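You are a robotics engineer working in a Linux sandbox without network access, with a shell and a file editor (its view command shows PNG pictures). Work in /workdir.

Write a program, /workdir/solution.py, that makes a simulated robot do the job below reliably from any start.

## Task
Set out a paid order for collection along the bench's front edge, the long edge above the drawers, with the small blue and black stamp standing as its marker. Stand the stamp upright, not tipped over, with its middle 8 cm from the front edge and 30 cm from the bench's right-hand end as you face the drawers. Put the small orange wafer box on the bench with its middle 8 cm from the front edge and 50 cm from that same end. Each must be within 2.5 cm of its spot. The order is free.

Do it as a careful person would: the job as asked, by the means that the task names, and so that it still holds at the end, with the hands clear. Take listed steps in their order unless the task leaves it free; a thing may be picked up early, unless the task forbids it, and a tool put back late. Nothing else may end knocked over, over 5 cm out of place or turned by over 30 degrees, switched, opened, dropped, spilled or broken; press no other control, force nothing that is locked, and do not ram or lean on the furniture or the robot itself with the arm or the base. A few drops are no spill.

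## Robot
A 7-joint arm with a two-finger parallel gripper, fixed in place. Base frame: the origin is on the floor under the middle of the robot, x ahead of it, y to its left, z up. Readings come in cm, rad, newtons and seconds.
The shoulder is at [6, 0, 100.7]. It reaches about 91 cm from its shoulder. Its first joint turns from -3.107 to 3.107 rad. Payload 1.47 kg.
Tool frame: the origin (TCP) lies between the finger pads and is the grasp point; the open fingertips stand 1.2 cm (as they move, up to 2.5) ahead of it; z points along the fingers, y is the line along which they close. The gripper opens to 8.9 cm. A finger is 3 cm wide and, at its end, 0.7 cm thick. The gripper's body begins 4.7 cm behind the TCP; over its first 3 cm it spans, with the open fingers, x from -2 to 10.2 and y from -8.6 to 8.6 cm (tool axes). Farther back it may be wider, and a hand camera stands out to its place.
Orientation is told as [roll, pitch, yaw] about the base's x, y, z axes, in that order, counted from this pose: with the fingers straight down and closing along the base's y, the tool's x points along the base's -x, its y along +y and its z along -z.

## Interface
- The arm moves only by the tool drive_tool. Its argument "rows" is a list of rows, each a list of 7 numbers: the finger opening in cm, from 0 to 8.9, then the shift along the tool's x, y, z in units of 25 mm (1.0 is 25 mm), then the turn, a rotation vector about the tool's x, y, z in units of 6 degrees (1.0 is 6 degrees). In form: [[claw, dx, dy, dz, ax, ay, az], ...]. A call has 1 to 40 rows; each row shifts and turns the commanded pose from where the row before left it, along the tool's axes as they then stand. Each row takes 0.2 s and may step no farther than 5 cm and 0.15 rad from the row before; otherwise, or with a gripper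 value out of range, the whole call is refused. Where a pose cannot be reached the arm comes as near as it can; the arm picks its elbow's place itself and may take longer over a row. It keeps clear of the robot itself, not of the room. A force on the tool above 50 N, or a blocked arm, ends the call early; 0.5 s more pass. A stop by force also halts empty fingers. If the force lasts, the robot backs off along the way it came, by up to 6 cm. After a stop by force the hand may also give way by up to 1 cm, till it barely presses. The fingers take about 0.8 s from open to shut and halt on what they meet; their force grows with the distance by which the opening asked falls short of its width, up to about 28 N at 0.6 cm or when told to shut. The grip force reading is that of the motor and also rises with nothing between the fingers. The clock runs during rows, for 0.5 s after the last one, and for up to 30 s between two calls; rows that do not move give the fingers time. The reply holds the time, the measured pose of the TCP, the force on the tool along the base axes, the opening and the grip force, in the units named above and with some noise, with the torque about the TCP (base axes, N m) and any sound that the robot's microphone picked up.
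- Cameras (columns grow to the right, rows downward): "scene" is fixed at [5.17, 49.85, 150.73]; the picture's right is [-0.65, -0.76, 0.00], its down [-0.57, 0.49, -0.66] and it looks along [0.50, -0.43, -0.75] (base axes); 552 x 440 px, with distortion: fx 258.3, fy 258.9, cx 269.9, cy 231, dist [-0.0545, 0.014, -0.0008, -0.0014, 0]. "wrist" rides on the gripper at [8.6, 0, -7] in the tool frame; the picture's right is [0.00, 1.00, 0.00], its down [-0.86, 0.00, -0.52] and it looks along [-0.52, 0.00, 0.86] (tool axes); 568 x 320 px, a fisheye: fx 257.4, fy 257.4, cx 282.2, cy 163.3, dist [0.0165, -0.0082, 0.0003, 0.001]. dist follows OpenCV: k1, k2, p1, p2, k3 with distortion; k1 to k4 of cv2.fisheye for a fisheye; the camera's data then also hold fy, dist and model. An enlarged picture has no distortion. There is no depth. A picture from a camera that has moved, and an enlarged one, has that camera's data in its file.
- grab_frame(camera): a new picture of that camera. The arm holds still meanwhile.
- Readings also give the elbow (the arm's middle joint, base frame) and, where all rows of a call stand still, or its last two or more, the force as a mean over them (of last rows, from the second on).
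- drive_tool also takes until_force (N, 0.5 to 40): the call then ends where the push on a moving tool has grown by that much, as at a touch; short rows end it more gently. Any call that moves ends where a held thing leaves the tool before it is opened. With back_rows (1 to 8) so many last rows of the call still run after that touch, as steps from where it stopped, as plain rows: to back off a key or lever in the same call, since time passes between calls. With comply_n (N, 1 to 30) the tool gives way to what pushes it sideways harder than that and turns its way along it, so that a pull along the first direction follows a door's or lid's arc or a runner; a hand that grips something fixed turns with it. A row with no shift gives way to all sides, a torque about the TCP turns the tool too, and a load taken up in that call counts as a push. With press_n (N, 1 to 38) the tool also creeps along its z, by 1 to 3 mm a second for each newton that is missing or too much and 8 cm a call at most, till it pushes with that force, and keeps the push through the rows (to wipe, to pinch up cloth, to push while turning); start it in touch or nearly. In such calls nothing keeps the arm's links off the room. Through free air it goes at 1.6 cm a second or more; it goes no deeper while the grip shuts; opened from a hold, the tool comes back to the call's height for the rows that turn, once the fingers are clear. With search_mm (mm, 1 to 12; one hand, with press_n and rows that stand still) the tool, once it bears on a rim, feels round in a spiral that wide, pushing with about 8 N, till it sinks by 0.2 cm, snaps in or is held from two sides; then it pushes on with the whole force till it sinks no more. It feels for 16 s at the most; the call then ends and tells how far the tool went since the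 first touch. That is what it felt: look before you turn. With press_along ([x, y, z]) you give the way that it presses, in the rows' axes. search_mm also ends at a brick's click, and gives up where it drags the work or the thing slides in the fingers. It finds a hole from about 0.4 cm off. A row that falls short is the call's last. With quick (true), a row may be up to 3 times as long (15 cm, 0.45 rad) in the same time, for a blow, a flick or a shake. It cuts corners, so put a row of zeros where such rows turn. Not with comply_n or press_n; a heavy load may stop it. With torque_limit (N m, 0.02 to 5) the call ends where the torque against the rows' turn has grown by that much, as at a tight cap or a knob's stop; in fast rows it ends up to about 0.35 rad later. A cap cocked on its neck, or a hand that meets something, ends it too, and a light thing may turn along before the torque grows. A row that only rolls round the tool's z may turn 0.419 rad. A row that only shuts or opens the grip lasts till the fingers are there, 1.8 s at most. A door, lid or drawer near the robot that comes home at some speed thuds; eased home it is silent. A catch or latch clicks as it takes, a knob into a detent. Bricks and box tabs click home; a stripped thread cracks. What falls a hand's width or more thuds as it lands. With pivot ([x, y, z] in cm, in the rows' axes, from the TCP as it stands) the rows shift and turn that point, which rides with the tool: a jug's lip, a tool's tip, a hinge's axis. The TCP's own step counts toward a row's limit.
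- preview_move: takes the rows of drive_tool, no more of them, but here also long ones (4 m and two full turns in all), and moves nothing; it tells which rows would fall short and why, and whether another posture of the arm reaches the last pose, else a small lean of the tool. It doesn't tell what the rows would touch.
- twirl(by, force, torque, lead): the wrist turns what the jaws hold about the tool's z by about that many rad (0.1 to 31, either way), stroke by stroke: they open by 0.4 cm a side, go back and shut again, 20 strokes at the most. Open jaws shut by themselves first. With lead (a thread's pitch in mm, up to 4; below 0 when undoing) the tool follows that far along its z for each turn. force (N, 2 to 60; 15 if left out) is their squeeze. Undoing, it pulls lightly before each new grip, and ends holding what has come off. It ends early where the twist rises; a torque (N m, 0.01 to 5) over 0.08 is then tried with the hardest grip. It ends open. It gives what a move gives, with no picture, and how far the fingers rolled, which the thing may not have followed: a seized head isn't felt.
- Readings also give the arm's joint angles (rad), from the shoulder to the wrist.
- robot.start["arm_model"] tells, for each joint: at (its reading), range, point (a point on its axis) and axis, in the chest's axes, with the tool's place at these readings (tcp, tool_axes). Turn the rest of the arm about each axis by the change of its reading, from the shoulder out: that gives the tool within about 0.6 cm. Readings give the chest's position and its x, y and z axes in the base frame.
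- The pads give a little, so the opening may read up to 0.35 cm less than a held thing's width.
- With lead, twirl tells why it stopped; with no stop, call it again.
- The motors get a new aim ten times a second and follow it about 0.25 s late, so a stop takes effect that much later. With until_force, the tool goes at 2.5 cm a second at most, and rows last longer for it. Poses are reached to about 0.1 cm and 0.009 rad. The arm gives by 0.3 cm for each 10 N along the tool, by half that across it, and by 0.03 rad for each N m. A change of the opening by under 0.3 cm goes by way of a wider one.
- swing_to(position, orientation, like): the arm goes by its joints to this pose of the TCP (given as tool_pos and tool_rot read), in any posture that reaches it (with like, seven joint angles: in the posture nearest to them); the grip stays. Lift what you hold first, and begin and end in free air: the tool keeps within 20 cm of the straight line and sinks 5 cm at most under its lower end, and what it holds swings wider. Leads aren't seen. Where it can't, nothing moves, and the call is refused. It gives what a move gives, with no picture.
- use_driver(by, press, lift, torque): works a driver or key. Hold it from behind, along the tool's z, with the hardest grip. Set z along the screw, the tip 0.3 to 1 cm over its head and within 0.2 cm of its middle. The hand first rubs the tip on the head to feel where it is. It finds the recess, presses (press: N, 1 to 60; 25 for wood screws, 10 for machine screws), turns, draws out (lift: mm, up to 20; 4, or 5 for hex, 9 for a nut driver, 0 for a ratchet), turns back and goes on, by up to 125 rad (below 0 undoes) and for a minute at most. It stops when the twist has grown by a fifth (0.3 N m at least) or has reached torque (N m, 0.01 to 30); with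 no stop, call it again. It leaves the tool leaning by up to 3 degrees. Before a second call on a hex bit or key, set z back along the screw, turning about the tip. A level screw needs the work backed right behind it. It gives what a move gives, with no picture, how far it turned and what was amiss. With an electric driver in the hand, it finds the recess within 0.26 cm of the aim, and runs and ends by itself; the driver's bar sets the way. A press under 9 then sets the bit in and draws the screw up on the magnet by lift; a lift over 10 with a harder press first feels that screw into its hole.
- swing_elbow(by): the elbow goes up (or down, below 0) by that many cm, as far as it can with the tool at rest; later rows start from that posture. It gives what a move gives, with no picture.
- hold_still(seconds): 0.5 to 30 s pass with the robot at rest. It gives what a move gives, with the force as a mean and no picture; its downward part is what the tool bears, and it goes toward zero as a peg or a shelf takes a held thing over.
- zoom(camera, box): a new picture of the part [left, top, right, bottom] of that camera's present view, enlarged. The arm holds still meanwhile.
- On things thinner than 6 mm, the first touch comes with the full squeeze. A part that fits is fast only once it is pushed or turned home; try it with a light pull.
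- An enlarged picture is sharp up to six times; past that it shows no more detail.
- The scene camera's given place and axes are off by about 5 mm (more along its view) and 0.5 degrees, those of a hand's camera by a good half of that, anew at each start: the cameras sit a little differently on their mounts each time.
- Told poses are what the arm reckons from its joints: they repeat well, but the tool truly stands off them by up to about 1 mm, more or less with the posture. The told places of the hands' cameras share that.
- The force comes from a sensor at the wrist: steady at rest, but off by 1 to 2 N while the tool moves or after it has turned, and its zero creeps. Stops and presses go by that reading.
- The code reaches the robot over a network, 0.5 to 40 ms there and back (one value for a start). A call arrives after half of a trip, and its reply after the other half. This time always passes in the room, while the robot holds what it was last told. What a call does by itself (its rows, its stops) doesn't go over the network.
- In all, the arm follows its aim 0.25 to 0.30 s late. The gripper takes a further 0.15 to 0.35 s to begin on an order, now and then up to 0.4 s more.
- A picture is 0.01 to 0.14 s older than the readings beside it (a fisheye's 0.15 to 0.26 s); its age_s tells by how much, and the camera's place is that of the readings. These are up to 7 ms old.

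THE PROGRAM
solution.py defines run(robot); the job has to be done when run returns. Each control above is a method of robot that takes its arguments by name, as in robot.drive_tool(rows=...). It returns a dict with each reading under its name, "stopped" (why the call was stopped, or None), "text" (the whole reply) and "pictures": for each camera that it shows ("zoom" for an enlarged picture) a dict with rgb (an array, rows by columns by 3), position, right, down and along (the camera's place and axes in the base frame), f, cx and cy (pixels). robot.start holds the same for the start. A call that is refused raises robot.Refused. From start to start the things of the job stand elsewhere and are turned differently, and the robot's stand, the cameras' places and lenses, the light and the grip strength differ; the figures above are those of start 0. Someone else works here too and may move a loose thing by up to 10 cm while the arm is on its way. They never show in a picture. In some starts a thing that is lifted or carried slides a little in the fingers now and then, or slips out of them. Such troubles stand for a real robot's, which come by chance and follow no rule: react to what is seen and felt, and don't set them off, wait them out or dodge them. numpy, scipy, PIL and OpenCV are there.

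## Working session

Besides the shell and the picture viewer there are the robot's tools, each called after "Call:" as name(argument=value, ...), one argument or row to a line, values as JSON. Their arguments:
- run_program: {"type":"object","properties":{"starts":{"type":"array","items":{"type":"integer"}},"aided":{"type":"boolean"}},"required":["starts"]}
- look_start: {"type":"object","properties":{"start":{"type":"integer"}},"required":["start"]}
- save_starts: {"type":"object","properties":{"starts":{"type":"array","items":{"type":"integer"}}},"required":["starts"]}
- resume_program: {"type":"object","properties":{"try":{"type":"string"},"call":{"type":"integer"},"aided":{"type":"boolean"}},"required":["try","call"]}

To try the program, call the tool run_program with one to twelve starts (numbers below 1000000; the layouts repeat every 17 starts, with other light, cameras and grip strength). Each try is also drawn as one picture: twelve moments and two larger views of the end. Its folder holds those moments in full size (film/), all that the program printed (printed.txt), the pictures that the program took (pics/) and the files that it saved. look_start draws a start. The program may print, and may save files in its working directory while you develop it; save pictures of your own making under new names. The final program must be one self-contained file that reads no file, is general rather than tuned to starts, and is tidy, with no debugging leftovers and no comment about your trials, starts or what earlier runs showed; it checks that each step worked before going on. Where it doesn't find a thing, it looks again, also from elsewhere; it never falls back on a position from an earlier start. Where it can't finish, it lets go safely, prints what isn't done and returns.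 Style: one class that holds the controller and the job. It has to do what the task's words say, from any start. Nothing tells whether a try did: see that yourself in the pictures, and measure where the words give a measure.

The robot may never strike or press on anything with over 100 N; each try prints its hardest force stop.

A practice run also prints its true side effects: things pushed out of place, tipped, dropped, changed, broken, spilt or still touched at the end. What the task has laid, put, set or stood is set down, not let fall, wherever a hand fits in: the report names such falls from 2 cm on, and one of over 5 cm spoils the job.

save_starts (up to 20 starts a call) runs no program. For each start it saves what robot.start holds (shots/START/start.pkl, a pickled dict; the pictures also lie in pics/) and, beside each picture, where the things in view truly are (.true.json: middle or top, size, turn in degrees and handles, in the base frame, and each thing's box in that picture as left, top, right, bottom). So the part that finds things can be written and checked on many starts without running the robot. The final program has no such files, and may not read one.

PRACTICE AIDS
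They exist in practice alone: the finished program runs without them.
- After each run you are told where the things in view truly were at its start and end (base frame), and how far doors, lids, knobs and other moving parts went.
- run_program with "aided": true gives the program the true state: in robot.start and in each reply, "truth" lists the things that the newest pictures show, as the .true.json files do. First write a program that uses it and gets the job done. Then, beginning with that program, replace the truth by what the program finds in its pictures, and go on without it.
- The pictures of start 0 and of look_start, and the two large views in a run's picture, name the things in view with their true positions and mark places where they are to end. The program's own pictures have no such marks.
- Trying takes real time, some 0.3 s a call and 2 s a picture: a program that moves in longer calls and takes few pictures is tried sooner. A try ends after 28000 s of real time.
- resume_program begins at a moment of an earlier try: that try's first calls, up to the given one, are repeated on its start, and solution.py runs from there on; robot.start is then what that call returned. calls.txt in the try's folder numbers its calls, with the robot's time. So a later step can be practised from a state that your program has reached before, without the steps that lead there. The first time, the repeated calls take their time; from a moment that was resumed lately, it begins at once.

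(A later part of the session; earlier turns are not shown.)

```bash
cd /workdir && cat dev/wrap.py dev/ed.py && ls runs dev && for d in runs/004_*; do echo == $d; cat $d/dev.txt | cut -c1-220 | head -70; done
```

```text
import pickle as _pk, time as _t
class Dev(OrderSetter):
    def __init__(s, robot):
        s.log=[]; s.txt=open('dev.txt','w'); outer=s
        class R:
            start=robot.start; Refused=robot.Refused
            def __getattr__(self,n):
                def f(**k):
                    r=getattr(robot,n)(**k)
                    if n!='grab_frame': outer.say('  ',n,' | '.join(l for l in r['text'].split('\n') if not l.startswith(('chest','joints allow','ft_','mean'))))
                    else: outer.log.append(dict(pic=r['pictures']['wrist'],truth=r.get('truth'),st={k:v for k,v in outer.state.items() if k!='pictures'},poses=[]))
                    return r
                return f
        np.set_printoptions(precision=2,suppress=True,linewidth=200)
        super().__init__(R())
    def say(s,*a): print(*a,file=s.txt,flush=True)
    def d(s,p): return None if p is None else f'{p[:3,3]} yaw {np.degrees(np.arctan2(p[1,0],p[0,0])):.0f} z {p[:3,2]}'
    def tr(s,t): return [(x['centre'],x['yaw'],x['tilt']) for x in s.log[-1]['truth'] or [] if t.name in x['name']] or ''
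    def locate(s,t,v):
        p=super().locate(t,v); s.say('LOC',len(s.log)-1,t.name,s.d(p),s.tr(t)); s.log[-1]['poses'].append((t.name,p)); return p
    def track(s,t,v,g,held):
        p=super().track(t,v,g,held); s.say('TRK',len(s.log)-1,t.name,s.d(p),s.tr(t)); s.log[-1]['poses'].append((t.name,p)); s.log[-1]['track']=(g,held); return p
    def plan(s,t,spot,*a,**k):
        t0=_t.process_time(); p=super().plan(t,spot,*a,**k)
        s.say('PLAN',t.name,spot,p and f'cost {p.cost:.2f} w {p.width} grasp {s.d(p.grasp)} last {s.d(p.way[-1])} n {len(p.way)}',f'{_t.process_time()-t0:.1f}s'); return p
    def survey(s):
        super().survey(); s.say('BENCH',s.d(s.bench)); print('bench',s.bench[:3,3],np.degrees(s.bench[1,0]).round(2))
        s.mischief()
    def mischief(s): pass
#EXTRA
def run(robot):
    j=Dev(robot)
    try: j.run()
    finally: _pk.dump(dict(log=j.log,bench=j.bench),open('log2.pkl','wb'))
def ed(*pairs,f='dev/core.py'):
    s=open(f).read()
    for a,b in pairs:
        assert s.count(a)==1,(s.count(a),a)
        s=s.replace(a,b)
    open(f,'w').write(s)
dev:
cal.py
cal2.py
col.py
core.py
ed.py
m.png
m.py
mont.py
off.py
rect.py
scene0.png
scene12.png
scene6.png
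tag.py
trk.py
vis.py
wrap.py
wrist0.png
wrist9.png

runs:
002_start0
003_start1
003_start10
003_start12
003_start13
003_start16
003_start2
003_start3
003_start4
003_start5
003_start6
003_start7
003_start8
004_start1
004_start10
004_start16
004_start3
== runs/004_start1
   drive_tool clock: 1.4 | tool_pos: [40.78, -21.73, 110.77] | tool_rot: [0.0, 0.0, 0.0] | force: [-0.1, 0.0, -0.2] | width: 8.89 | finger_force: 0.1 | joint angles: [-0.712, -0.225, 0.133, 1.873, 0.03, 1.491, 2.557] | e
   swing_to clock: 5.9 | tool_pos: [49.99, -19.98, 110.7] | tool_rot: [-0.005, 0.848, 3.14] | force: [0.1, -0.2, 0.0] | width: 8.89 | finger_force: 0.1 | joint angles: [-0.087, -0.501, -0.382, 2.426, 0.443, 0.459, -0.824
   drive_tool clock: 8.3 | tool_pos: [50.07, 4.96, 110.68] | tool_rot: [0.002, 0.854, 3.142] | force: [0.3, -0.1, -0.3] | width: 8.89 | finger_force: 0.1 | joint angles: [-0.236, -0.7, 0.363, 2.609, 0.332, 0.356, -0.105]
   drive_tool clock: 10.7 | tool_pos: [50.01, 30.06, 110.6] | tool_rot: [0.009, 0.846, -3.138] | force: [0.1, -0.1, 0.1] | width: 8.89 | finger_force: 0.0 | joint angles: [-0.599, -0.696, 1.14, 2.22, 0.257, 0.518, 0.504]
   drive_tool clock: 14.8 | tool_pos: [64.47, -10.74, 110.03] | tool_rot: [-0.002, 0.579, -3.131] | force: [0.3, -0.1, 0.1] | width: 8.89 | finger_force: 0.0 | joint angles: [-0.628, -0.014, 0.412, 1.901, 0.204, 0.698, -
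LOC 3 wafer box [62.   14.32 81.64] yaw -90 z [0. 0. 1.] 
LOC 3 stamp [ 78.5  -18.46  83.74] yaw 89 z [0. 0. 1.] 
LOC 3 wafer box [62.07 14.13 81.64] yaw -90 z [0. 0. 1.] 
LOC 3 stamp [ 78.53 -18.28  83.74] yaw 90 z [0. 0. 1.] 
LOC 3 wafer box [62.33 14.21 81.64] yaw 90 z [0. 0. 1.] 
LOC 3 stamp [ 78.89 -17.93  83.74] yaw 90 z [0. 0. 1.] 
LOC 3 wafer box None 
LOC 3 stamp [ 78.63 -18.79  83.74] yaw 90 z [0. 0. 1.] 
BENCH [ 58.62 -26.88  80.14] yaw 0 z [0. 0. 1.]
PLAN wafer box [ 8. 50.] cost 1.08 w 6.0 grasp [62.33 14.21 83.13] yaw 90 z [-0.    0.34 -0.94] last [66.62 23.12 86.13] yaw 0 z [ 0.34  0.   -0.94] n 3 0.4s
PLAN wafer box [ 8. 50.] cost 1.08 w 6.0 grasp [62.33 14.21 83.13] yaw 90 z [-0.    0.34 -0.94] last [66.62 23.12 86.13] yaw 0 z [ 0.34  0.   -0.94] n 3 0.3s
   drive_tool clock: 19.6 | tool_pos: [62.32, 10.22, 95.15] | tool_rot: [0.007, 0.351, -1.565] | force: [0.1, -0.2, -0.1] | width: 8.89 | finger_force: 0.1 | joint angles: [-0.508, 0.401, 0.665, 1.705, 0.119, 1.072, -1.5
LOC 4 wafer box [62.46 13.84 81.64] yaw -90 z [0. 0. 1.] 
LOC 4 stamp None 
PLAN wafer box [ 8. 50.] cost 1.00 w 6.0 grasp [62.46 13.84 83.13] yaw 90 z [-0.    0.34 -0.94] last [66.62 23.12 86.13] yaw 0 z [ 0.34  0.   -0.94] n 3 0.5s
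   drive_tool clock: 23.7 | tool_pos: [62.49, 11.8, 88.73] | tool_rot: [0.0, 0.346, -1.569] | force: [0.2, 0.1, 0.1] | width: 8.89 | finger_force: 0.0 | joint angles: [-0.452, 0.492, 0.635, 1.775, 0.073, 0.922, -1.497] |
LOC 5 wafer box [62.6  13.85 81.64] yaw -90 z [0. 0. 1.] 
LOC 5 stamp None 
   drive_tool clock: 26.9 | tool_pos: [62.4, 13.82, 83.08] | tool_rot: [-0.007, 0.353, -1.571] | force: [-0.3, -0.1, 0.0] | width: 8.89 | finger_force: 0.1 | joint angles: [-0.393, 0.59, 0.607, 1.812, 0.038, 0.789, -1.47
TRK 6 wafer box [62.63 13.85 81.85] yaw -90 z [-0.   -0.01  1.  ] 
   drive_tool clock: 29.1 | tool_pos: [62.41, 13.81, 83.13] | tool_rot: [-0.006, 0.352, -1.571] | force: [-0.1, -0.1, 0.1] | width: 5.93 | finger_force: 24.6 | joint angles: [-0.394, 0.59, 0.607, 1.812, 0.038, 0.789, -1.
   drive_tool clock: 30.2 | tool_pos: [62.46, 13.86, 86.08] | tool_rot: [0.002, 0.346, -1.561] | force: [0.0, -0.2, -0.8] | width: 5.93 | finger_force: 24.1 | joint angles: [-0.405, 0.539, 0.625, 1.792, 0.051, 0.85, -1.4
TRK 7 wafer box [62.45 13.89 84.65] yaw -90 z [-0.  0.  1.] 
   drive_tool clock: 32.5 | tool_pos: [64.58, 18.44, 86.21] | tool_rot: [-0.004, 0.251, -2.356] | force: [0.0, -0.1, -0.9] | width: 5.93 | finger_force: 24.4 | joint angles: [-0.045, 0.476, 0.358, 1.822, -0.052, 0.651, -
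TRK 8 wafer box [64.54 18.34 84.77] yaw -135 z [0.07 0.07 0.99] 
   drive_tool clock: 34.7 | tool_pos: [66.59, 23.2, 86.12] | tool_rot: [0.003, 0.354, -3.142] | force: [-0.1, -0.1, -1.0] | width: 5.93 | finger_force: 25.0 | joint angles: [0.391, 0.511, -0.002, 1.773, -0.262, 0.543, 0.
TRK 9 wafer box [66.6  23.07 84.63] yaw -179 z [-0.  0.  1.] 
   drive_tool clock: 36.1 | tool_pos: [66.64, 23.19, 84.83] | tool_rot: [-0.005, 0.347, 3.123] | force: [0.2, 0.0, -0.6] | width: 5.93 | finger_force: 25.0 | joint angles: [0.393, 0.536, -0.005, 1.773, -0.258, 0.524, 0.6
   drive_tool clock: 38.6 | tool_pos: [66.7, 23.16, 83.14] | tool_rot: [-0.005, 0.351, 3.122] | force: [-0.1, 0.0, 0.6] | width: 5.93 | finger_force: 24.0 | joint angles: [0.398, 0.565, -0.014, 1.78, -0.269, 0.485, 0.625
TRK 10 wafer box [66.71 23.07 81.7 ] yaw 180 z [-0.   -0.01  1.  ] 
   drive_tool clock: 39.8 | tool_pos: [66.61, 23.18, 83.15] | tool_rot: [-0.005, 0.352, 3.121] | force: [0.3, 0.0, 0.5] | width: 5.93 | finger_force: 24.4 | joint angles: [0.403, 0.564, -0.017, 1.785, -0.272, 0.48, 0.63]
   drive_tool clock: 41.3 | tool_pos: [66.62, 23.19, 83.15] | tool_rot: [0.002, 0.346, 3.122] | force: [-0.1, 0.2, 0.0] | width: 8.89 | finger_force: 0.1 | joint angles: [0.403, 0.565, -0.017, 1.777, -0.271, 0.496, 0.628
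   drive_tool clock: 43.1 | tool_pos: [64.53, 23.23, 88.74] | tool_rot: [0.002, 0.346, 3.124] | force: [0.2, 0.1, 0.1] | width: 8.89 | finger_force: 0.0 | joint angles: [0.41, 0.417, -0.002, 1.833, -0.255, 0.59, 0.618] |
   drive_tool clock: 44.6 | tool_pos: [62.8, 23.24, 94.72] | tool_rot: [0.0, 0.347, 3.122] | force: [0.2, 0.1, 0.1] | width: 8.89 | finger_force: 0.2 | joint angles: [0.414, 0.29, 0.014, 1.838, -0.232, 0.714, 0.599] | el
LOC 11 wafer box [66.6  23.23 81.64] yaw -1 z [0. 0. 1.] 
LOC 11 stamp None 
PLAN stamp [ 8. 30.] cost 1.00 w 6.2 grasp [ 78.63 -18.79  84.74] yaw -0 z [ 0.26 -0.   -0.97] last [66.62  3.12 87.74] yaw -90 z [ 0.   -0.26 -0.97] n 3 0.0s
PLAN stamp [ 8. 30.] cost 1.00 w 6.2 grasp [ 78.63 -18.79  84.74] yaw -0 z [ 0.26 -0.   -0.97] last [66.62  3.12 87.74] yaw -90 z [ 0.   -0.26 -0.97] n 3 0.0s
   drive_tool clock: 48.3 | tool_pos: [75.52, -18.84, 96.67] | tool_rot: [-0.004, 0.261, 3.138] | force: [0.0, 0.1, -0.1] | width: 8.89 | finger_force: 0.0 | joint angles: [-0.255, 0.73, -0.054, 1.077, 0.127, 1.087, -0.3
LOC 12 wafer box [66.15 23.86 81.64] yaw -1 z [0. 0. 1.] 
LOC 12 stamp [ 78.71 -18.61  83.74] yaw 90 z [0. 0. 1.] 
PLAN stamp [ 8. 30.] cost 0.92 w 6.2 grasp [ 78.71 -18.61  84.74] yaw 0 z [ 0.26  0.   -0.97] last [66.62  3.12 87.74] yaw 90 z [-0.    0.26 -0.97] n 3 0.0s
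   drive_tool clock: 51.8 | tool_pos: [77.17, -18.53, 90.48] | tool_rot: [-0.003, 0.262, -3.136] | force: [0.2, -0.1, 0.1] | width: 8.89 | finger_force: 0.0 | joint angles: [-0.248, 0.833, -0.045, 1.079, 0.131, 0.984, -0
LOC 13 wafer box None 
LOC 13 stamp [ 78.7  -18.66  83.74] yaw 90 z [0. 0. 1.] 
   drive_tool clock: 55.1 | tool_pos: [78.74, -18.73, 84.63] | tool_rot: [0.009, 0.26, -3.133] | force: [-0.1, 0.1, 0.0] | width: 8.89 | finger_force: 0.1 | joint angles: [-0.243, 0.963, -0.045, 1.016, 0.124, 0.913, -0.3
TRK 14 stamp [ 78.7  -18.72  83.99] yaw 90 z [-0.02 -0.01  1.  ] 
   drive_tool clock: 57.6 | tool_pos: [78.74, -18.72, 84.65] | tool_rot: [0.009, 0.26, -3.133] | force: [0.0, -0.2, 0.0] | width: 6.2 | finger_force: 24.7 | joint angles: [-0.243, 0.963, -0.047, 1.018, 0.124, 0.911, -0.3
   drive_tool clock: 59.0 | tool_pos: [78.71, -18.59, 87.79] | tool_rot: [-0.005, 0.26, -3.136] | force: [-0.1, 0.0, -0.8] | width: 6.2 | finger_force: 24.6 | joint angles: [-0.248, 0.937, -0.04, 0.97, 0.127, 0.988, -0.3
TRK 15 stamp [ 78.8  -18.6   87.23] yaw 91 z [-0.01 -0.02  1.  ] 
   drive_tool clock: 61.7 | tool_pos: [72.67, -7.71, 87.72] | tool_rot: [0.004, 0.189, -2.358] | force: [-0.1, -0.1, -0.5] | width: 6.2 | finger_force: 24.7 | joint angles: [-0.269, 0.696, 0.155, 1.356, 0.061, 0.983, -0.
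TRK 16 stamp [72.73 -7.75 87.19] yaw 135 z [0.05 0.04 1.  ] 
   drive_tool clock: 64.3 | tool_pos: [66.64, 3.15, 87.67] | tool_rot: [-0.002, 0.262, -1.572] | force: [-0.1, -0.1, -0.4] | width: 6.2 | finger_force: 24.7 | joint angles: [-0.337, 0.585, 0.384, 1.564, 0.061, 1.033, -1.
TRK 17 stamp [66.72  3.19 87.16] yaw -180 z [ 0.01 -0.    1.  ] 
   drive_tool clock: 65.9 | tool_pos: [66.51, 3.05, 86.02] | tool_rot: [0.007, 0.26, -1.58] | force: [-0.2, 0.1, -0.4] | width: 6.2 | finger_force: 24.5 | joint angles: [-0.339, 0.593, 0.38, 1.602, 0.063, 0.977, -1.614] 
   drive_tool clock: 68.0 | tool_pos: [66.57, 3.08, 84.67] | tool_rot: [0.007, 0.26, -1.578] | force: [0.4, 0.0, 0.2] | width: 6.2 | finger_force: 25.2 | joint angles: [-0.335, 0.613, 0.377, 1.613, 0.058, 0.948, -1.618] 
TRK 18 stamp [66.64  3.08 84.11] yaw 180 z [ 0. -0.  1.] 
   drive_tool clock: 69.2 | tool_pos: [66.6, 3.08, 84.67] | tool_rot: [0.007, 0.26, -1.578] | force: [0.1, 0.1, 0.3] | width: 6.2 | finger_force: 25.0 | joint angles: [-0.335, 0.614, 0.377, 1.611, 0.058, 0.948, -1.618] |
   drive_tool clock: 70.5 | tool_pos: [66.6, 3.08, 84.67] | tool_rot: [0.007, 0.26, -1.578] | force: [0.0, -0.1, 0.1] | width: 8.89 | finger_force: 0.0 | joint angles: [-0.335, 0.614, 0.377, 1.611, 0.058, 0.948, -1.618] 
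   drive_tool clock: 72.3 | tool_pos: [66.48, 1.52, 90.44] | tool_rot: [0.007, 0.26, -1.578] | force: [0.0, -0.1, 0.1] | width: 8.89 | finger_force: 0.0 | joint angles: [-0.367, 0.541, 0.386, 1.548, 0.075, 1.086, -1.628]
   drive_tool clock: 73.6 | tool_pos: [66.48, 0.55, 94.68] | tool_rot: [0.007, 0.26, -1.578] | force: [0.0, 0.1, 0.3] | width: 8.89 | finger_force: 0.2 | joint angles: [-0.379, 0.51, 0.387, 1.471, 0.08, 1.194, -1.628] | 
LOC 19 wafer box None 
LOC 19 stamp [66.62  3.   83.74] yaw 0 z [0. 0. 1.] 
   drive_tool clock: 77.0 | tool_pos: [66.59, 11.13, 110.13] | tool_rot: [0.002, 0.58, -3.136] | force: [0.1, -0.1, 0.0] | width: 8.89 | finger_force: 0.0 | joint angles: [-0.045, 0.059, 0.264, 1.815, -0.201, 0.709, 0.32
LOC 20 wafer box [66.39 23.41 81.64] yaw -1 z [0. 0. 1.] 
== runs/004_start10
   drive_tool clock: 1.2 | tool_pos: [45.79, 6.57, 110.66] | tool_rot: [0.002, 0.0, 0.0] | force: [-0.2, 0.1, -0.2] | width: 8.87 | finger_force: 0.1 | joint angles: [0.901, -0.312, -0.609, 1.894, -0.176, 1.506, -2.815] 
   swing_to clock: 6.4 | tool_pos: [49.97, 29.98, 110.72] | tool_rot: [0.002, 0.848, 3.142] | force: [-0.4, -0.2, 0.4] | width: 8.87 | finger_force: 0.0 | joint angles: [0.059, -0.3, 0.618, 2.194, -0.634, 0.609, 1.134] |
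   drive_tool clock: 8.9 | tool_pos: [50.06, 5.04, 110.58] | tool_rot: [0.002, 0.847, -3.142] | force: [-0.2, 0.1, 0.3] | width: 8.87 | finger_force: 0.0 | joint angles: [0.215, -0.656, -0.091, 2.601, -0.405, 0.375, 0.43
   drive_tool clock: 11.3 | tool_pos: [50.11, -20.01, 110.7] | tool_rot: [-0.007, 0.85, 3.136] | force: [-0.3, -0.3, 0.0] | width: 8.87 | finger_force: 0.1 | joint angles: [0.429, -0.71, -0.85, 2.431, -0.335, 0.433, -0.2
   drive_tool clock: 14.0 | tool_pos: [59.88, -5.4, 110.31] | tool_rot: [0.004, 0.581, -3.14] | force: [-0.4, -0.4, 0.2] | width: 8.87 | finger_force: 0.1 | joint angles: [0.623, -0.26, -0.679, 2.094, -0.187, 0.675, 0.02
LOC 3 wafer box [56.91 19.41 81.78] yaw -90 z [0. 0. 1.] 
LOC 3 stamp [72.4   0.14 83.88] yaw 90 z [0. 0. 1.] 
LOC 3 wafer box [82.53 61.32 81.78] yaw 55 z [0. 0. 1.] 
LOC 3 stamp [72.45 -0.19 83.88] yaw 89 z [0. 0. 1.] 
LOC 3 wafer box [56.92 19.48 81.78] yaw 90 z [0. 0. 1.] 
LOC 3 stamp [72.6  -0.12 83.88] yaw -92 z [0. 0. 1.] 
LOC 3 wafer box None 
LOC 3 stamp [72.65 -0.1  83.88] yaw -91 z [0. 0. 1.] 
BENCH [ 54.11 -21.37  80.28] yaw -0 z [0. 0. 1.]
PLAN wafer box [ 8. 50.] cost 1.02 w 6.0 grasp [56.92 19.48 83.2 ] yaw 90 z [-0.    0.26 -0.97] last [62.31 28.6  86.2 ] yaw -0 z [ 0.26 -0.   -0.97] n 3 0.4s
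PLAN wafer box [ 8. 50.] cost 1.02 w 6.0 grasp [56.92 19.48 83.2 ] yaw 90 z [-0.    0.26 -0.97] last [62.31 28.6  86.2 ] yaw -0 z [ 0.26 -0.   -0.97] n 3 0.4s
   drive_tool clock: 19.1 | tool_pos: [57.0, 16.35, 95.2] | tool_rot: [0.0, 0.264, -1.569] | force: [-0.5, -0.1, 0.0] | width: 8.87 | finger_force: 0.0 | joint angles: [0.848, 0.241, -0.693, 1.871, 0.471, 1.086, -1.623] 
LOC 4 wafer box [56.92 19.33 81.78] yaw -90 z [0. 0. 1.] 
LOC 4 stamp None 
PLAN wafer box [ 8. 50.] cost 0.94 w 6.0 grasp [56.92 19.33 83.2 ] yaw 90 z [-0.    0.26 -0.97] last [62.31 28.6  86.2 ] yaw -0 z [ 0.26 -0.   -0.97] n 3 0.2s
   drive_tool clock: 22.7 | tool_pos: [56.85, 17.75, 88.98] | tool_rot: [0.002, 0.265, -1.562] | force: [0.0, 0.0, 0.2] | width: 8.87 | finger_force: 0.1 | joint angles: [0.824, 0.328, -0.63, 1.943, 0.564, 0.949, -1.693]
LOC 5 wafer box [57.01 19.31 81.78] yaw -90 z [0. 0. 1.] 
LOC 5 stamp None 
   drive_tool clock: 26.0 | tool_pos: [57.02, 19.38, 83.17] | tool_rot: [-0.004, 0.257, -1.573] | force: [-0.1, -0.3, -0.1] | width: 8.87 | finger_force: 0.0 | joint angles: [0.792, 0.445, -0.555, 1.957, 0.661, 0.841, -1
< truncated lines 178-259 >
... 0.03 -0.    1.  ] 
   drive_tool clock: 41.6 | tool_pos: [62.43, 23.46, 83.61] | tool_rot: [0.0, 0.88, 3.129] | force: [-0.1, 0.0, 1.2] | width: 5.88 | finger_force: 27.9 | joint angles: [0.757, 0.614, -0.075, 2.079, 1.1, -0.56, -0.497] | 
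   drive_tool clock: 43.1 | tool_pos: [62.42, 23.46, 83.6] | tool_rot: [0.0, 0.88, 3.129] | force: [-0.1, 0.0, -0.2] | width: 8.88 | finger_force: 0.0 | joint angles: [0.757, 0.614, -0.075, 2.08, 1.098, -0.56, -0.496] | 
   drive_tool clock: 44.9 | tool_pos: [57.74, 23.52, 87.42] | tool_rot: [0.0, 0.88, 3.131] | force: [0.1, -0.2, -0.3] | width: 8.88 | finger_force: 0.1 | joint angles: [0.84, 0.443, -0.072, 2.211, 1.25, -0.586, -0.599] |
   drive_tool clock: 46.7 | tool_pos: [53.92, 23.59, 94.65] | tool_rot: [0.0, 0.88, 3.129] | force: [-0.4, -0.2, 0.0] | width: 8.88 | finger_force: 0.1 | joint angles: [0.897, 0.232, -0.045, 2.192, 1.648, -0.62, -1.018] 
LOC 11 wafer box [62.46 23.25 81.63] yaw -0 z [0. 0. 1.] 
LOC 11 stamp [72.03 -1.41 83.73] yaw 91 z [0. 0. 1.] 
PLAN stamp [ 8. 30.] cost 0.49 w 3.4 grasp [72.03 -1.41 84.73] yaw 91 z [ 0.  0. -1.] last [62.31  3.14 87.73] yaw -0 z [ 0.  0. -1.] n 3 0.0s
PLAN stamp [ 8. 30.] cost 0.49 w 3.4 grasp [72.03 -1.41 84.73] yaw 91 z [ 0.  0. -1.] last [62.31  3.14 87.73] yaw -0 z [ 0.  0. -1.] n 3 0.0s
   drive_tool clock: 50.7 | tool_pos: [63.72, 10.24, 95.77] | tool_rot: [0.317, 0.26, -2.248] | force: [-0.1, -0.1, 0.0] | width: 8.88 | finger_force: 0.1 | joint angles: [-0.429, 1.157, 1.613, 1.332, 1.635, -1.464, -3.0
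   drive_tool clock: 51.8 | tool_pos: [60.15, 10.28, 104.25] | tool_rot: [0.319, 0.265, -2.252] | force: [0.1, 0.1, -0.2] | width: 8.88 | finger_force: 0.0 | joint angles: [-0.436, 1.101, 1.799, 1.311, 1.642, -1.653, -3.
   swing_to clock: 57.5 | tool_pos: [68.91, -1.35, 108.69] | tool_rot: [0.0, -0.003, -1.547] | force: [-0.3, 0.2, 0.1] | width: 8.88 | finger_force: 0.0 | joint angles: [-0.042, 0.709, 0.054, 0.681, -0.038, 1.752, -1.604
   drive_tool clock: 59.1 | tool_pos: [71.96, -1.4, 96.62] | tool_rot: [0.0, 0.003, -1.546] | force: [0.1, 0.2, -0.1] | width: 8.88 | finger_force: 0.2 | joint angles: [-0.058, 0.723, 0.063, 1.012, -0.038, 1.408, -1.599]
LOC 12 wafer box None 
LOC 12 stamp [72.38 -1.17 83.73] yaw -90 z [0. 0. 1.] 
PLAN stamp [ 8. 30.] cost 0.43 w 3.4 grasp [72.38 -1.17 84.73] yaw 90 z [ 0.  0. -1.] last [62.31  3.14 87.73] yaw -0 z [ 0.  0. -1.] n 3 0.0s
   drive_tool clock: 62.6 | tool_pos: [72.35, -1.17, 90.87] | tool_rot: [0.002, 0.004, -1.581] | force: [0.0, -0.2, 0.2] | width: 8.88 | finger_force: 0.0 | joint angles: [-0.023, 0.747, 0.007, 1.134, -0.002, 1.258, -1.5
LOC 13 wafer box None 
LOC 13 stamp [72.41 -1.3  83.73] yaw -90 z [0. 0. 1.] 
   drive_tool clock: 66.2 | tool_pos: [72.4, -1.16, 84.76] | tool_rot: [-0.003, -0.004, -1.581] | force: [-0.1, 0.0, 0.0] | width: 8.88 | finger_force: 0.0 | joint angles: [-0.023, 0.801, 0.009, 1.218, -0.01, 1.126, -1.5
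TRK 14 stamp [72.49 -1.46 83.41] yaw -90 z [-0.01 -0.01  1.  ] 
   drive_tool clock: 68.0 | tool_pos: [72.4, -1.16, 84.76] | tool_rot: [-0.003, -0.004, -1.581] | force: [-0.1, -0.1, 0.1] | width: 3.4 | finger_force: 27.5 | joint angles: [-0.023, 0.801, 0.009, 1.218, -0.01, 1.126, -1.
   drive_tool clock: 69.2 | tool_pos: [72.37, -1.1, 87.72] | tool_rot: [0.0, 0.003, -1.573] | force: [-0.1, 0.1, 0.0] | width: 3.4 | finger_force: 27.5 | joint angles: [-0.028, 0.77, 0.016, 1.187, -0.007, 1.185, -1.583] 
TRK 15 stamp [72.61 -1.4  83.41] yaw -90 z [-0.   -0.02  1.  ] 
   drive_tool clock: 70.3 | tool_pos: [72.4, -1.12, 87.67] | tool_rot: [0.0, 0.003, -1.573] | force: [0.1, -0.1, 0.5] | width: 3.4 | finger_force: 28.1 | joint angles: [-0.028, 0.77, 0.016, 1.187, -0.009, 1.185, -1.581] 
   drive_tool clock: 72.2 | tool_pos: [72.4, -1.13, 87.66] | tool_rot: [0.0, 0.003, -1.573] | force: [0.1, -0.2, 0.1] | width: 8.88 | finger_force: 0.0 | joint angles: [-0.028, 0.77, 0.016, 1.187, -0.009, 1.185, -1.581] 
   drive_tool clock: 73.8 | tool_pos: [72.37, -1.17, 93.66] | tool_rot: [0.0, 0.003, -1.573] | force: [0.0, 0.0, -0.2] | width: 8.88 | finger_force: 0.1 | joint angles: [-0.031, 0.742, 0.021, 1.065, -0.01, 1.337, -1.581]
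   drive_tool clock: 74.8 | tool_pos: [72.35, -1.18, 94.66] | tool_rot: [0.0, 0.003, -1.573] | force: [0.2, 0.0, 0.1] | width: 8.88 | finger_force: 0.1 | joint angles: [-0.031, 0.742, 0.021, 1.037, -0.01, 1.365, -1.581] 
LOC 16 wafer box None 
LOC 16 stamp [72.64 -1.28 83.73] yaw -91 z [0. 0. 1.] 
   drive_tool clock: 78.2 | tool_pos: [62.45, 11.29, 110.03] | tool_rot: [0.005, 0.585, 3.133] | force: [0.4, -0.5, -0.1] | width: 8.88 | finger_force: 0.1 | joint angles: [0.283, -0.075, -0.047, 1.97, -0.225, 0.689, 0.3
LOC 17 wafer box [62.44 23.32 81.63] yaw 178 z [0. 0. 1.] 
LOC 17 stamp [72.5  -1.62 83.73] yaw 89 z [0. 0. 1.] 
PLAN stamp [ 8. 30.] cost 0.55 w 3.4 grasp [72.5  -1.62 84.73] yaw -91 z [ 0.  0. -1.] last [62.31  3.14 87.73] yaw -0 z [ 0.  0. -1.] n 3 0.0s
PLAN stamp [ 8. 30.] cost 0.55 w 3.4 grasp [72.5  -1.62 84.73] yaw -91 z [ 0.  0. -1.] last [62.31  3.14 87.73] yaw -0 z [ 0.  0. -1.] n 3 0.0s
   drive_tool clock: 81.8 | tool_pos: [72.47, -1.69, 96.67] | tool_rot: [0.005, -0.003, 1.553] | force: [-0.1, -0.1, 0.0] | width: 8.88 | finger_force: 0.0 | joint angles: [0.096, 0.773, -0.236, 0.939, 0.168, 1.45, 1.491
== runs/004_start3
   drive_tool clock: 1.0 | tool_pos: [46.76, 25.81, 110.69] | tool_rot: [0.0, -0.002, 0.002] | force: [0.1, -0.1, 0.0] | width: 8.88 | finger_force: 0.2 | joint angles: [0.482, 0.023, 0.084, 1.613, -0.002, 1.504, -2.576]
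   swing_to clock: 5.8 | tool_pos: [50.06, 29.97, 110.68] | tool_rot: [0.0, 0.848, -3.142] | force: [2.6, 0.7, 1.7] | width: 8.88 | finger_force: 0.1 | joint angles: [0.035, -0.304, 0.635, 2.196, -0.623, 0.6, 1.126] | el
   drive_tool clock: 8.3 | tool_pos: [49.96, 5.02, 110.69] | tool_rot: [0.0, 0.848, -3.14] | force: [2.6, 0.8, 1.9] | width: 8.88 | finger_force: 0.0 | joint angles: [0.229, -0.661, -0.101, 2.601, -0.419, 0.38, 0.442] | 
   drive_tool clock: 10.7 | tool_pos: [49.96, -20.05, 110.61] | tool_rot: [0.002, 0.848, -3.14] | force: [2.6, 1.1, 1.7] | width: 8.88 | finger_force: 0.0 | joint angles: [0.429, -0.716, -0.85, 2.435, -0.351, 0.435, -0.2
   drive_tool clock: 13.8 | tool_pos: [64.58, -1.3, 110.15] | tool_rot: [0.002, 0.59, 3.14] | force: [2.6, 1.2, 2.7] | width: 8.88 | finger_force: 0.0 | joint angles: [0.668, -0.07, -0.675, 1.955, -0.059, 0.653, 0.019] |
LOC 3 wafer box [72.81 24.08 81.5 ] yaw -89 z [0. 0. 1.] 
LOC 3 stamp [77.99  8.13 83.6 ] yaw 89 z [0. 0. 1.] 
LOC 3 wafer box [72.83 24.42 81.5 ] yaw -89 z [0. 0. 1.] 
LOC 3 stamp [77.98  8.18 83.6 ] yaw -89 z [0. 0. 1.] 
LOC 3 wafer box [72.65 23.9  81.5 ] yaw -91 z [0. 0. 1.] 
LOC 3 stamp [77.73  7.98 83.6 ] yaw -90 z [0. 0. 1.] 
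LOC 3 wafer box [72.75 24.3  81.5 ] yaw 91 z [0. 0. 1.] 
LOC 3 stamp [78.06  8.41 83.6 ] yaw -91 z [0. 0. 1.] 
BENCH [ 58.58 -17.29  80.  ] yaw -0 z [0. 0. 1.]
PLAN wafer box [ 8. 50.] cost 1.11 w 6.0 grasp [72.75 24.3  82.99] yaw 91 z [-0.    0.34 -0.94] last [66.82 32.67 85.99] yaw -0 z [ 0.34 -0.   -0.94] n 3 0.1s
PLAN wafer box [ 8. 50.] cost 1.11 w 6.0 grasp [72.75 24.3  82.99] yaw 91 z [-0.    0.34 -0.94] last [66.82 32.67 85.99] yaw -0 z [ 0.34 -0.   -0.94] n 3 0.1s
   drive_tool clock: 18.6 | tool_pos: [72.72, 20.22, 95.05] | tool_rot: [-0.004, 0.356, -1.562] | force: [1.7, 1.0, 2.0] | width: 8.88 | finger_force: 0.1 | joint angles: [0.316, 0.853, -0.283, 0.904, 0.574, 1.395, -1.54
LOC 4 wafer box [73.41 24.18 81.5 ] yaw -90 z [0. 0. 1.] 
LOC 4 stamp [78.87  7.89 83.6 ] yaw 93 z [0. 0. 1.] 
PLAN wafer box [ 8. 50.] cost 1.28 w 6.0 grasp [73.41 24.18 83.08] yaw 90 z [-0.    0.57 -0.82] last [66.82 32.67 86.08] yaw -0 z [ 0.57 -0.   -0.82] n 3 0.1s
   drive_tool clock: 22.6 | tool_pos: [73.46, 20.73, 88.01] | tool_rot: [-0.007, 0.605, -1.569] | force: [0.1, -0.4, 0.0] | width: 8.88 | finger_force: 0.2 | joint angles: [0.208, 0.894, -0.152, 1.075, 0.775, 1.225, -1.7
LOC 5 wafer box [78.18 27.01 81.5 ] yaw 87 z [0. 0. 1.] 
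LOC 5 stamp None 
   drive_tool clock: 24.2 | tool_pos: [73.43, 17.34, 92.93] | tool_rot: [-0.007, 0.605, -1.569] | force: [0.0, -0.1, -0.1] | width: 8.88 | finger_force: 0.1 | joint angles: [0.15, 0.841, -0.157, 1.03, 0.747, 1.335, -1.73
   drive_tool clock: 25.3 | tool_pos: [73.53, 17.03, 94.56] | tool_rot: [-0.002, 0.606, -1.565] | force: [0.0, -0.2, -0.2] | width: 8.88 | finger_force: 0.1 | joint angles: [0.166, 0.838, -0.204, 0.995, 0.775, 1.377, -1.
PLAN wafer box [ 8. 50.] cost 3.21 w 6.0 grasp [78.18 27.01 83.46] yaw 96 z [ 0.12  0.76 -0.64] last [66.82 32.67 86.46] yaw -0 z [ 0.77 -0.   -0.64] n 3 0.1s
   drive_tool clock: 26.7 | tool_pos: [76.77, 17.79, 95.46] | tool_rot: [0.196, 0.864, -1.471] | force: [0.2, -0.8, -0.5] | width: 8.88 | finger_force: 0.0 | joint angles: [0.058, 0.86, -0.082, 1.037, 0.995, 1.26, -1.906
LOC 6 wafer box [78.15 26.92 81.5 ] yaw 87 z [0. 0. 1.] 
LOC 6 stamp None 
PLAN wafer box [ 8. 50.] cost 3.23 w 6.0 grasp [78.15 26.92 83.46] yaw 96 z [ 0.13  0.76 -0.64] last [66.82 32.67 86.46] yaw -0 z [ 0.77 -0.   -0.64] n 3 0.1s
   drive_tool clock: 31.4 | tool_pos: [77.39, 22.41, 87.33] | tool_rot: [0.211, 0.859, -1.46] | force: [-0.1, 0.0, 0.0] | width: 8.88 | finger_force: 0.1 | joint angles: [0.115, 0.984, -0.035, 1.045, 1.023, 1.105, -1.977
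LOC 7 wafer box [78.1  26.79 81.5 ] yaw 87 z [0. 0. 1.] 
LOC 7 stamp None 
   drive_tool clock: 34.7 | tool_pos: [78.16, 26.94, 83.4] | tool_rot: [0.192, 0.862, -1.48] | force: [0.1, 0.2, 0.0] | width: 8.88 | finger_force: 0.0 | joint angles: [0.169, 1.122, -0.012, 0.915, 1.019, 1.044, -1.925] 
TRK 8 wafer box [78.1  26.84 81.7 ] yaw 87 z [-0.01  0.02  1.  ] 
   drive_tool clock: 37.0 | tool_pos: [78.17, 26.93, 83.45] | tool_rot: [0.196, 0.864, -1.478] | force: [0.6, 0.2, 2.5] | width: 6.14 | finger_force: 22.5 | joint angles: [0.169, 1.121, -0.01, 0.915, 1.019, 1.044, -1.927
   drive_tool clock: 38.3 | tool_pos: [78.12, 26.91, 86.36] | tool_rot: [0.192, 0.862, -1.48] | force: [0.3, -0.1, -0.8] | width: 6.14 | finger_force: 22.5 | joint angles: [0.168, 1.07, -0.014, 0.927, 1.002, 1.068, -1.89
TRK 9 wafer box [78.58 27.3  83.49] yaw 84 z [-0.11 -0.12  0.99] 
   drive_tool clock: 40.6 | tool_pos: [72.48, 29.8, 86.46] | tool_rot: [0.073, 0.741, -2.33] | force: [0.4, 0.7, -0.3] | width: 5.99 | finger_force: 22.8 | joint angles: [0.583, 0.689, -0.168, 1.614, 1.189, 0.267, -1.37]
TRK 10 wafer box [72.63 29.58 83.42] yaw 41 z [-0.07 -0.02  1.  ] 
   drive_tool clock: 42.9 | tool_pos: [66.85, 32.78, 86.48] | tool_rot: [0.002, 0.874, 3.135] | force: [0.5, 0.6, -0.4] | width: 5.99 | finger_force: 22.8 | joint angles: [1.487, 1.051, -1.009, 1.799, 1.087, 0.098, 0.005
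TRK 11 wafer box [66.97 32.51 84.08] yaw -1 z [-0. -0.  1.] 
   drive_tool clock: 44.0 | tool_pos: [66.74, 32.87, 85.64] | tool_rot: [0.004, 0.874, -3.124] | force: [0.0, 0.0, -0.7] | width: 5.99 | finger_force: 22.5 | joint angles: [1.452, 1.026, -0.949, 1.798, 1.103, 0.051, -0.0
   drive_tool clock: 46.7 | tool_pos: [66.68, 32.86, 83.82] | tool_rot: [0.005, 0.876, -3.124] | force: [-0.4, 0.1, 0.6] | width: 5.99 | finger_force: 22.4 | joint angles: [1.417, 1.04, -0.892, 1.787, 1.119, 0.003, -0.06
TRK 12 wafer box [66.75 32.57 81.67] yaw 0 z [0.03 0.   1.  ] 
   drive_tool clock: 47.8 | tool_pos: [66.67, 32.86, 83.81] | tool_rot: [0.007, 0.878, -3.122] | force: [0.0, 0.2, 0.8] | width: 5.99 | finger_force: 23.1 | joint angles: [1.419, 1.042, -0.892, 1.787, 1.119, 0.0, -0.065]
   drive_tool clock: 49.1 | tool_pos: [66.67, 32.86, 83.81] | tool_rot: [0.005, 0.878, -3.124] | force: [0.1, 0.1, 0.1] | width: 8.88 | finger_force: 0.0 | joint angles: [1.419, 1.04, -0.892, 1.787, 1.119, 0.0, -0.065] |
   drive_tool clock: 50.9 | tool_pos: [62.1, 32.75, 87.64] | tool_rot: [0.005, 0.878, -3.124] | force: [0.2, 0.2, 0.0] | width: 8.88 | finger_force: 0.1 | joint angles: [1.628, 0.944, -1.028, 1.972, 1.089, 0.031, -0.021]
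   drive_tool clock: 52.4 | tool_pos: [58.44, 32.85, 94.56] | tool_rot: [0.008, 0.873, -3.119] | force: [-0.2, 0.2, 0.1] | width: 8.88 | finger_force: 0.1 | joint angles: [1.902, 0.906, -1.316, 2.096, 0.974, 0.195, 0.082
LOC 13 wafer box [66.74 32.6  81.5 ] yaw 1 z [0. 0. 1.] 
LOC 13 stamp [77.92  8.1  83.6 ] yaw 89 z [0. 0. 1.] 
PLAN stamp [ 8. 30.] cost 1.10 w 6.2 grasp [77.92  8.1  84.6 ] yaw -1 z [ 0.42 -0.01 -0.91] last [66.72 12.67 87.6 ] yaw 90 z [ 0.    0.42 -0.91] n 3 0.0s
PLAN stamp [ 8. 30.] cost 1.10 w 6.2 grasp [77.92  8.1  84.6 ] yaw -1 z [ 0.42 -0.01 -0.91] last [66.72 12.67 87.6 ] yaw 90 z [ 0.    0.42 -0.91] n 3 0.0s
   drive_tool clock: 55.8 | tool_pos: [72.81, 8.15, 96.56] | tool_rot: [0.0, 0.436, 3.114] | force: [-0.2, 0.7, 0.7] | width: 8.88 | finger_force: 0.1 | joint angles: [1.007, 0.737, -1.145, 1.62, 0.84, 0.833, -0.316] | e
LOC 14 wafer box None 
LOC 14 stamp [77.89  8.28 83.6 ] yaw 90 z [0. 0. 1.] 
PLAN stamp [ 8. 30.] cost 1.05 w 6.2 grasp [77.89  8.28 84.6 ] yaw -0 z [ 0.34 -0.   -0.94] last [66.72 12.67 87.6 ] yaw 90 z [ 0.    0.34 -0.94] n 3 0.0s
   drive_tool clock: 60.0 | tool_pos: [75.87, 8.31, 90.21] | tool_rot: [0.005, 0.351, -3.14] | force: [-0.3, 0.1, 0.4] | width: 8.88 | finger_force: 0.0 | joint angles: [0.805, 0.892, -0.991, 1.426, 0.871, 0.897, -0.321]
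LOC 15 wafer box None 
LOC 15 stamp [77.76  8.26 83.6 ] yaw 90 z [0. 0. 1.] 
   drive_tool clock: 63.6 | tool_pos: [77.95, 8.27, 84.61] | tool_rot: [-0.002, 0.346, 3.142] | force: [0.3, -0.1, 0.1] | width: 8.88 | finger_force: 0.1 | joint angles: [0.714, 1.016, -0.916, 1.332, 0.941, 0.853, -0.337
TRK 16 stamp [77.74  8.3  83.86] yaw 90 z [-0.02 -0.01  1.  ] 
   drive_tool clock: 65.7 | tool_pos: [77.94, 8.27, 84.62] | tool_rot: [-0.002, 0.347, 3.142] | force: [0.1, 0.0, 0.2] | width: 6.22 | finger_force: 22.0 | joint angles: [0.716, 1.016, -0.918, 1.333, 0.941, 0.853, -0.337
   drive_tool clock: 66.9 | tool_pos: [77.82, 8.28, 87.55] | tool_rot: [-0.007, 0.351, 3.131] | force: [0.0, -0.2, -0.5] | width: 6.22 | finger_force: 22.9 | joint angles: [0.728, 0.97, -0.941, 1.332, 0.906, 0.888, -0.31
TRK 17 stamp [77.69  8.03 86.84] yaw 89 z [-0.03 -0.02  1.  ] 
   drive_tool clock: 69.2 | tool_pos: [72.36, 10.43, 87.58] | tool_rot: [0.0, 0.248, -2.358] | force: [0.0, 0.1, -0.4] | width: 6.22 | finger_force: 22.3 | joint angles: [0.674, 0.806, -0.81, 1.429, 0.846, 1.044, -1.112]
TRK 18 stamp [72.43 10.09 86.95] yaw 134 z [0.06 0.06 1.  ] 
   drive_tool clock: 71.4 | tool_pos: [66.71, 12.68, 87.69] | tool_rot: [-0.002, 0.346, -1.578] | force: [-0.7, -0.6, 0.3] | width: 6.22 | finger_force: 23.2 | joint angles: [0.576, 0.67, -0.649, 1.522, 0.805, 1.183, -1.
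TRK 19 stamp [67.01 12.04 83.78] yaw 179 z [-0.01 -0.04  1.  ] 
   drive_tool clock: 72.5 | tool_pos: [66.71, 12.67, 87.69] | tool_rot: [-0.002, 0.346, -1.579] | force: [-0.2, -0.2, 1.0] | width: 6.22 | finger_force: 22.7 | joint angles: [0.574, 0.668, -0.648, 1.522, 0.803, 1.182, -1
```

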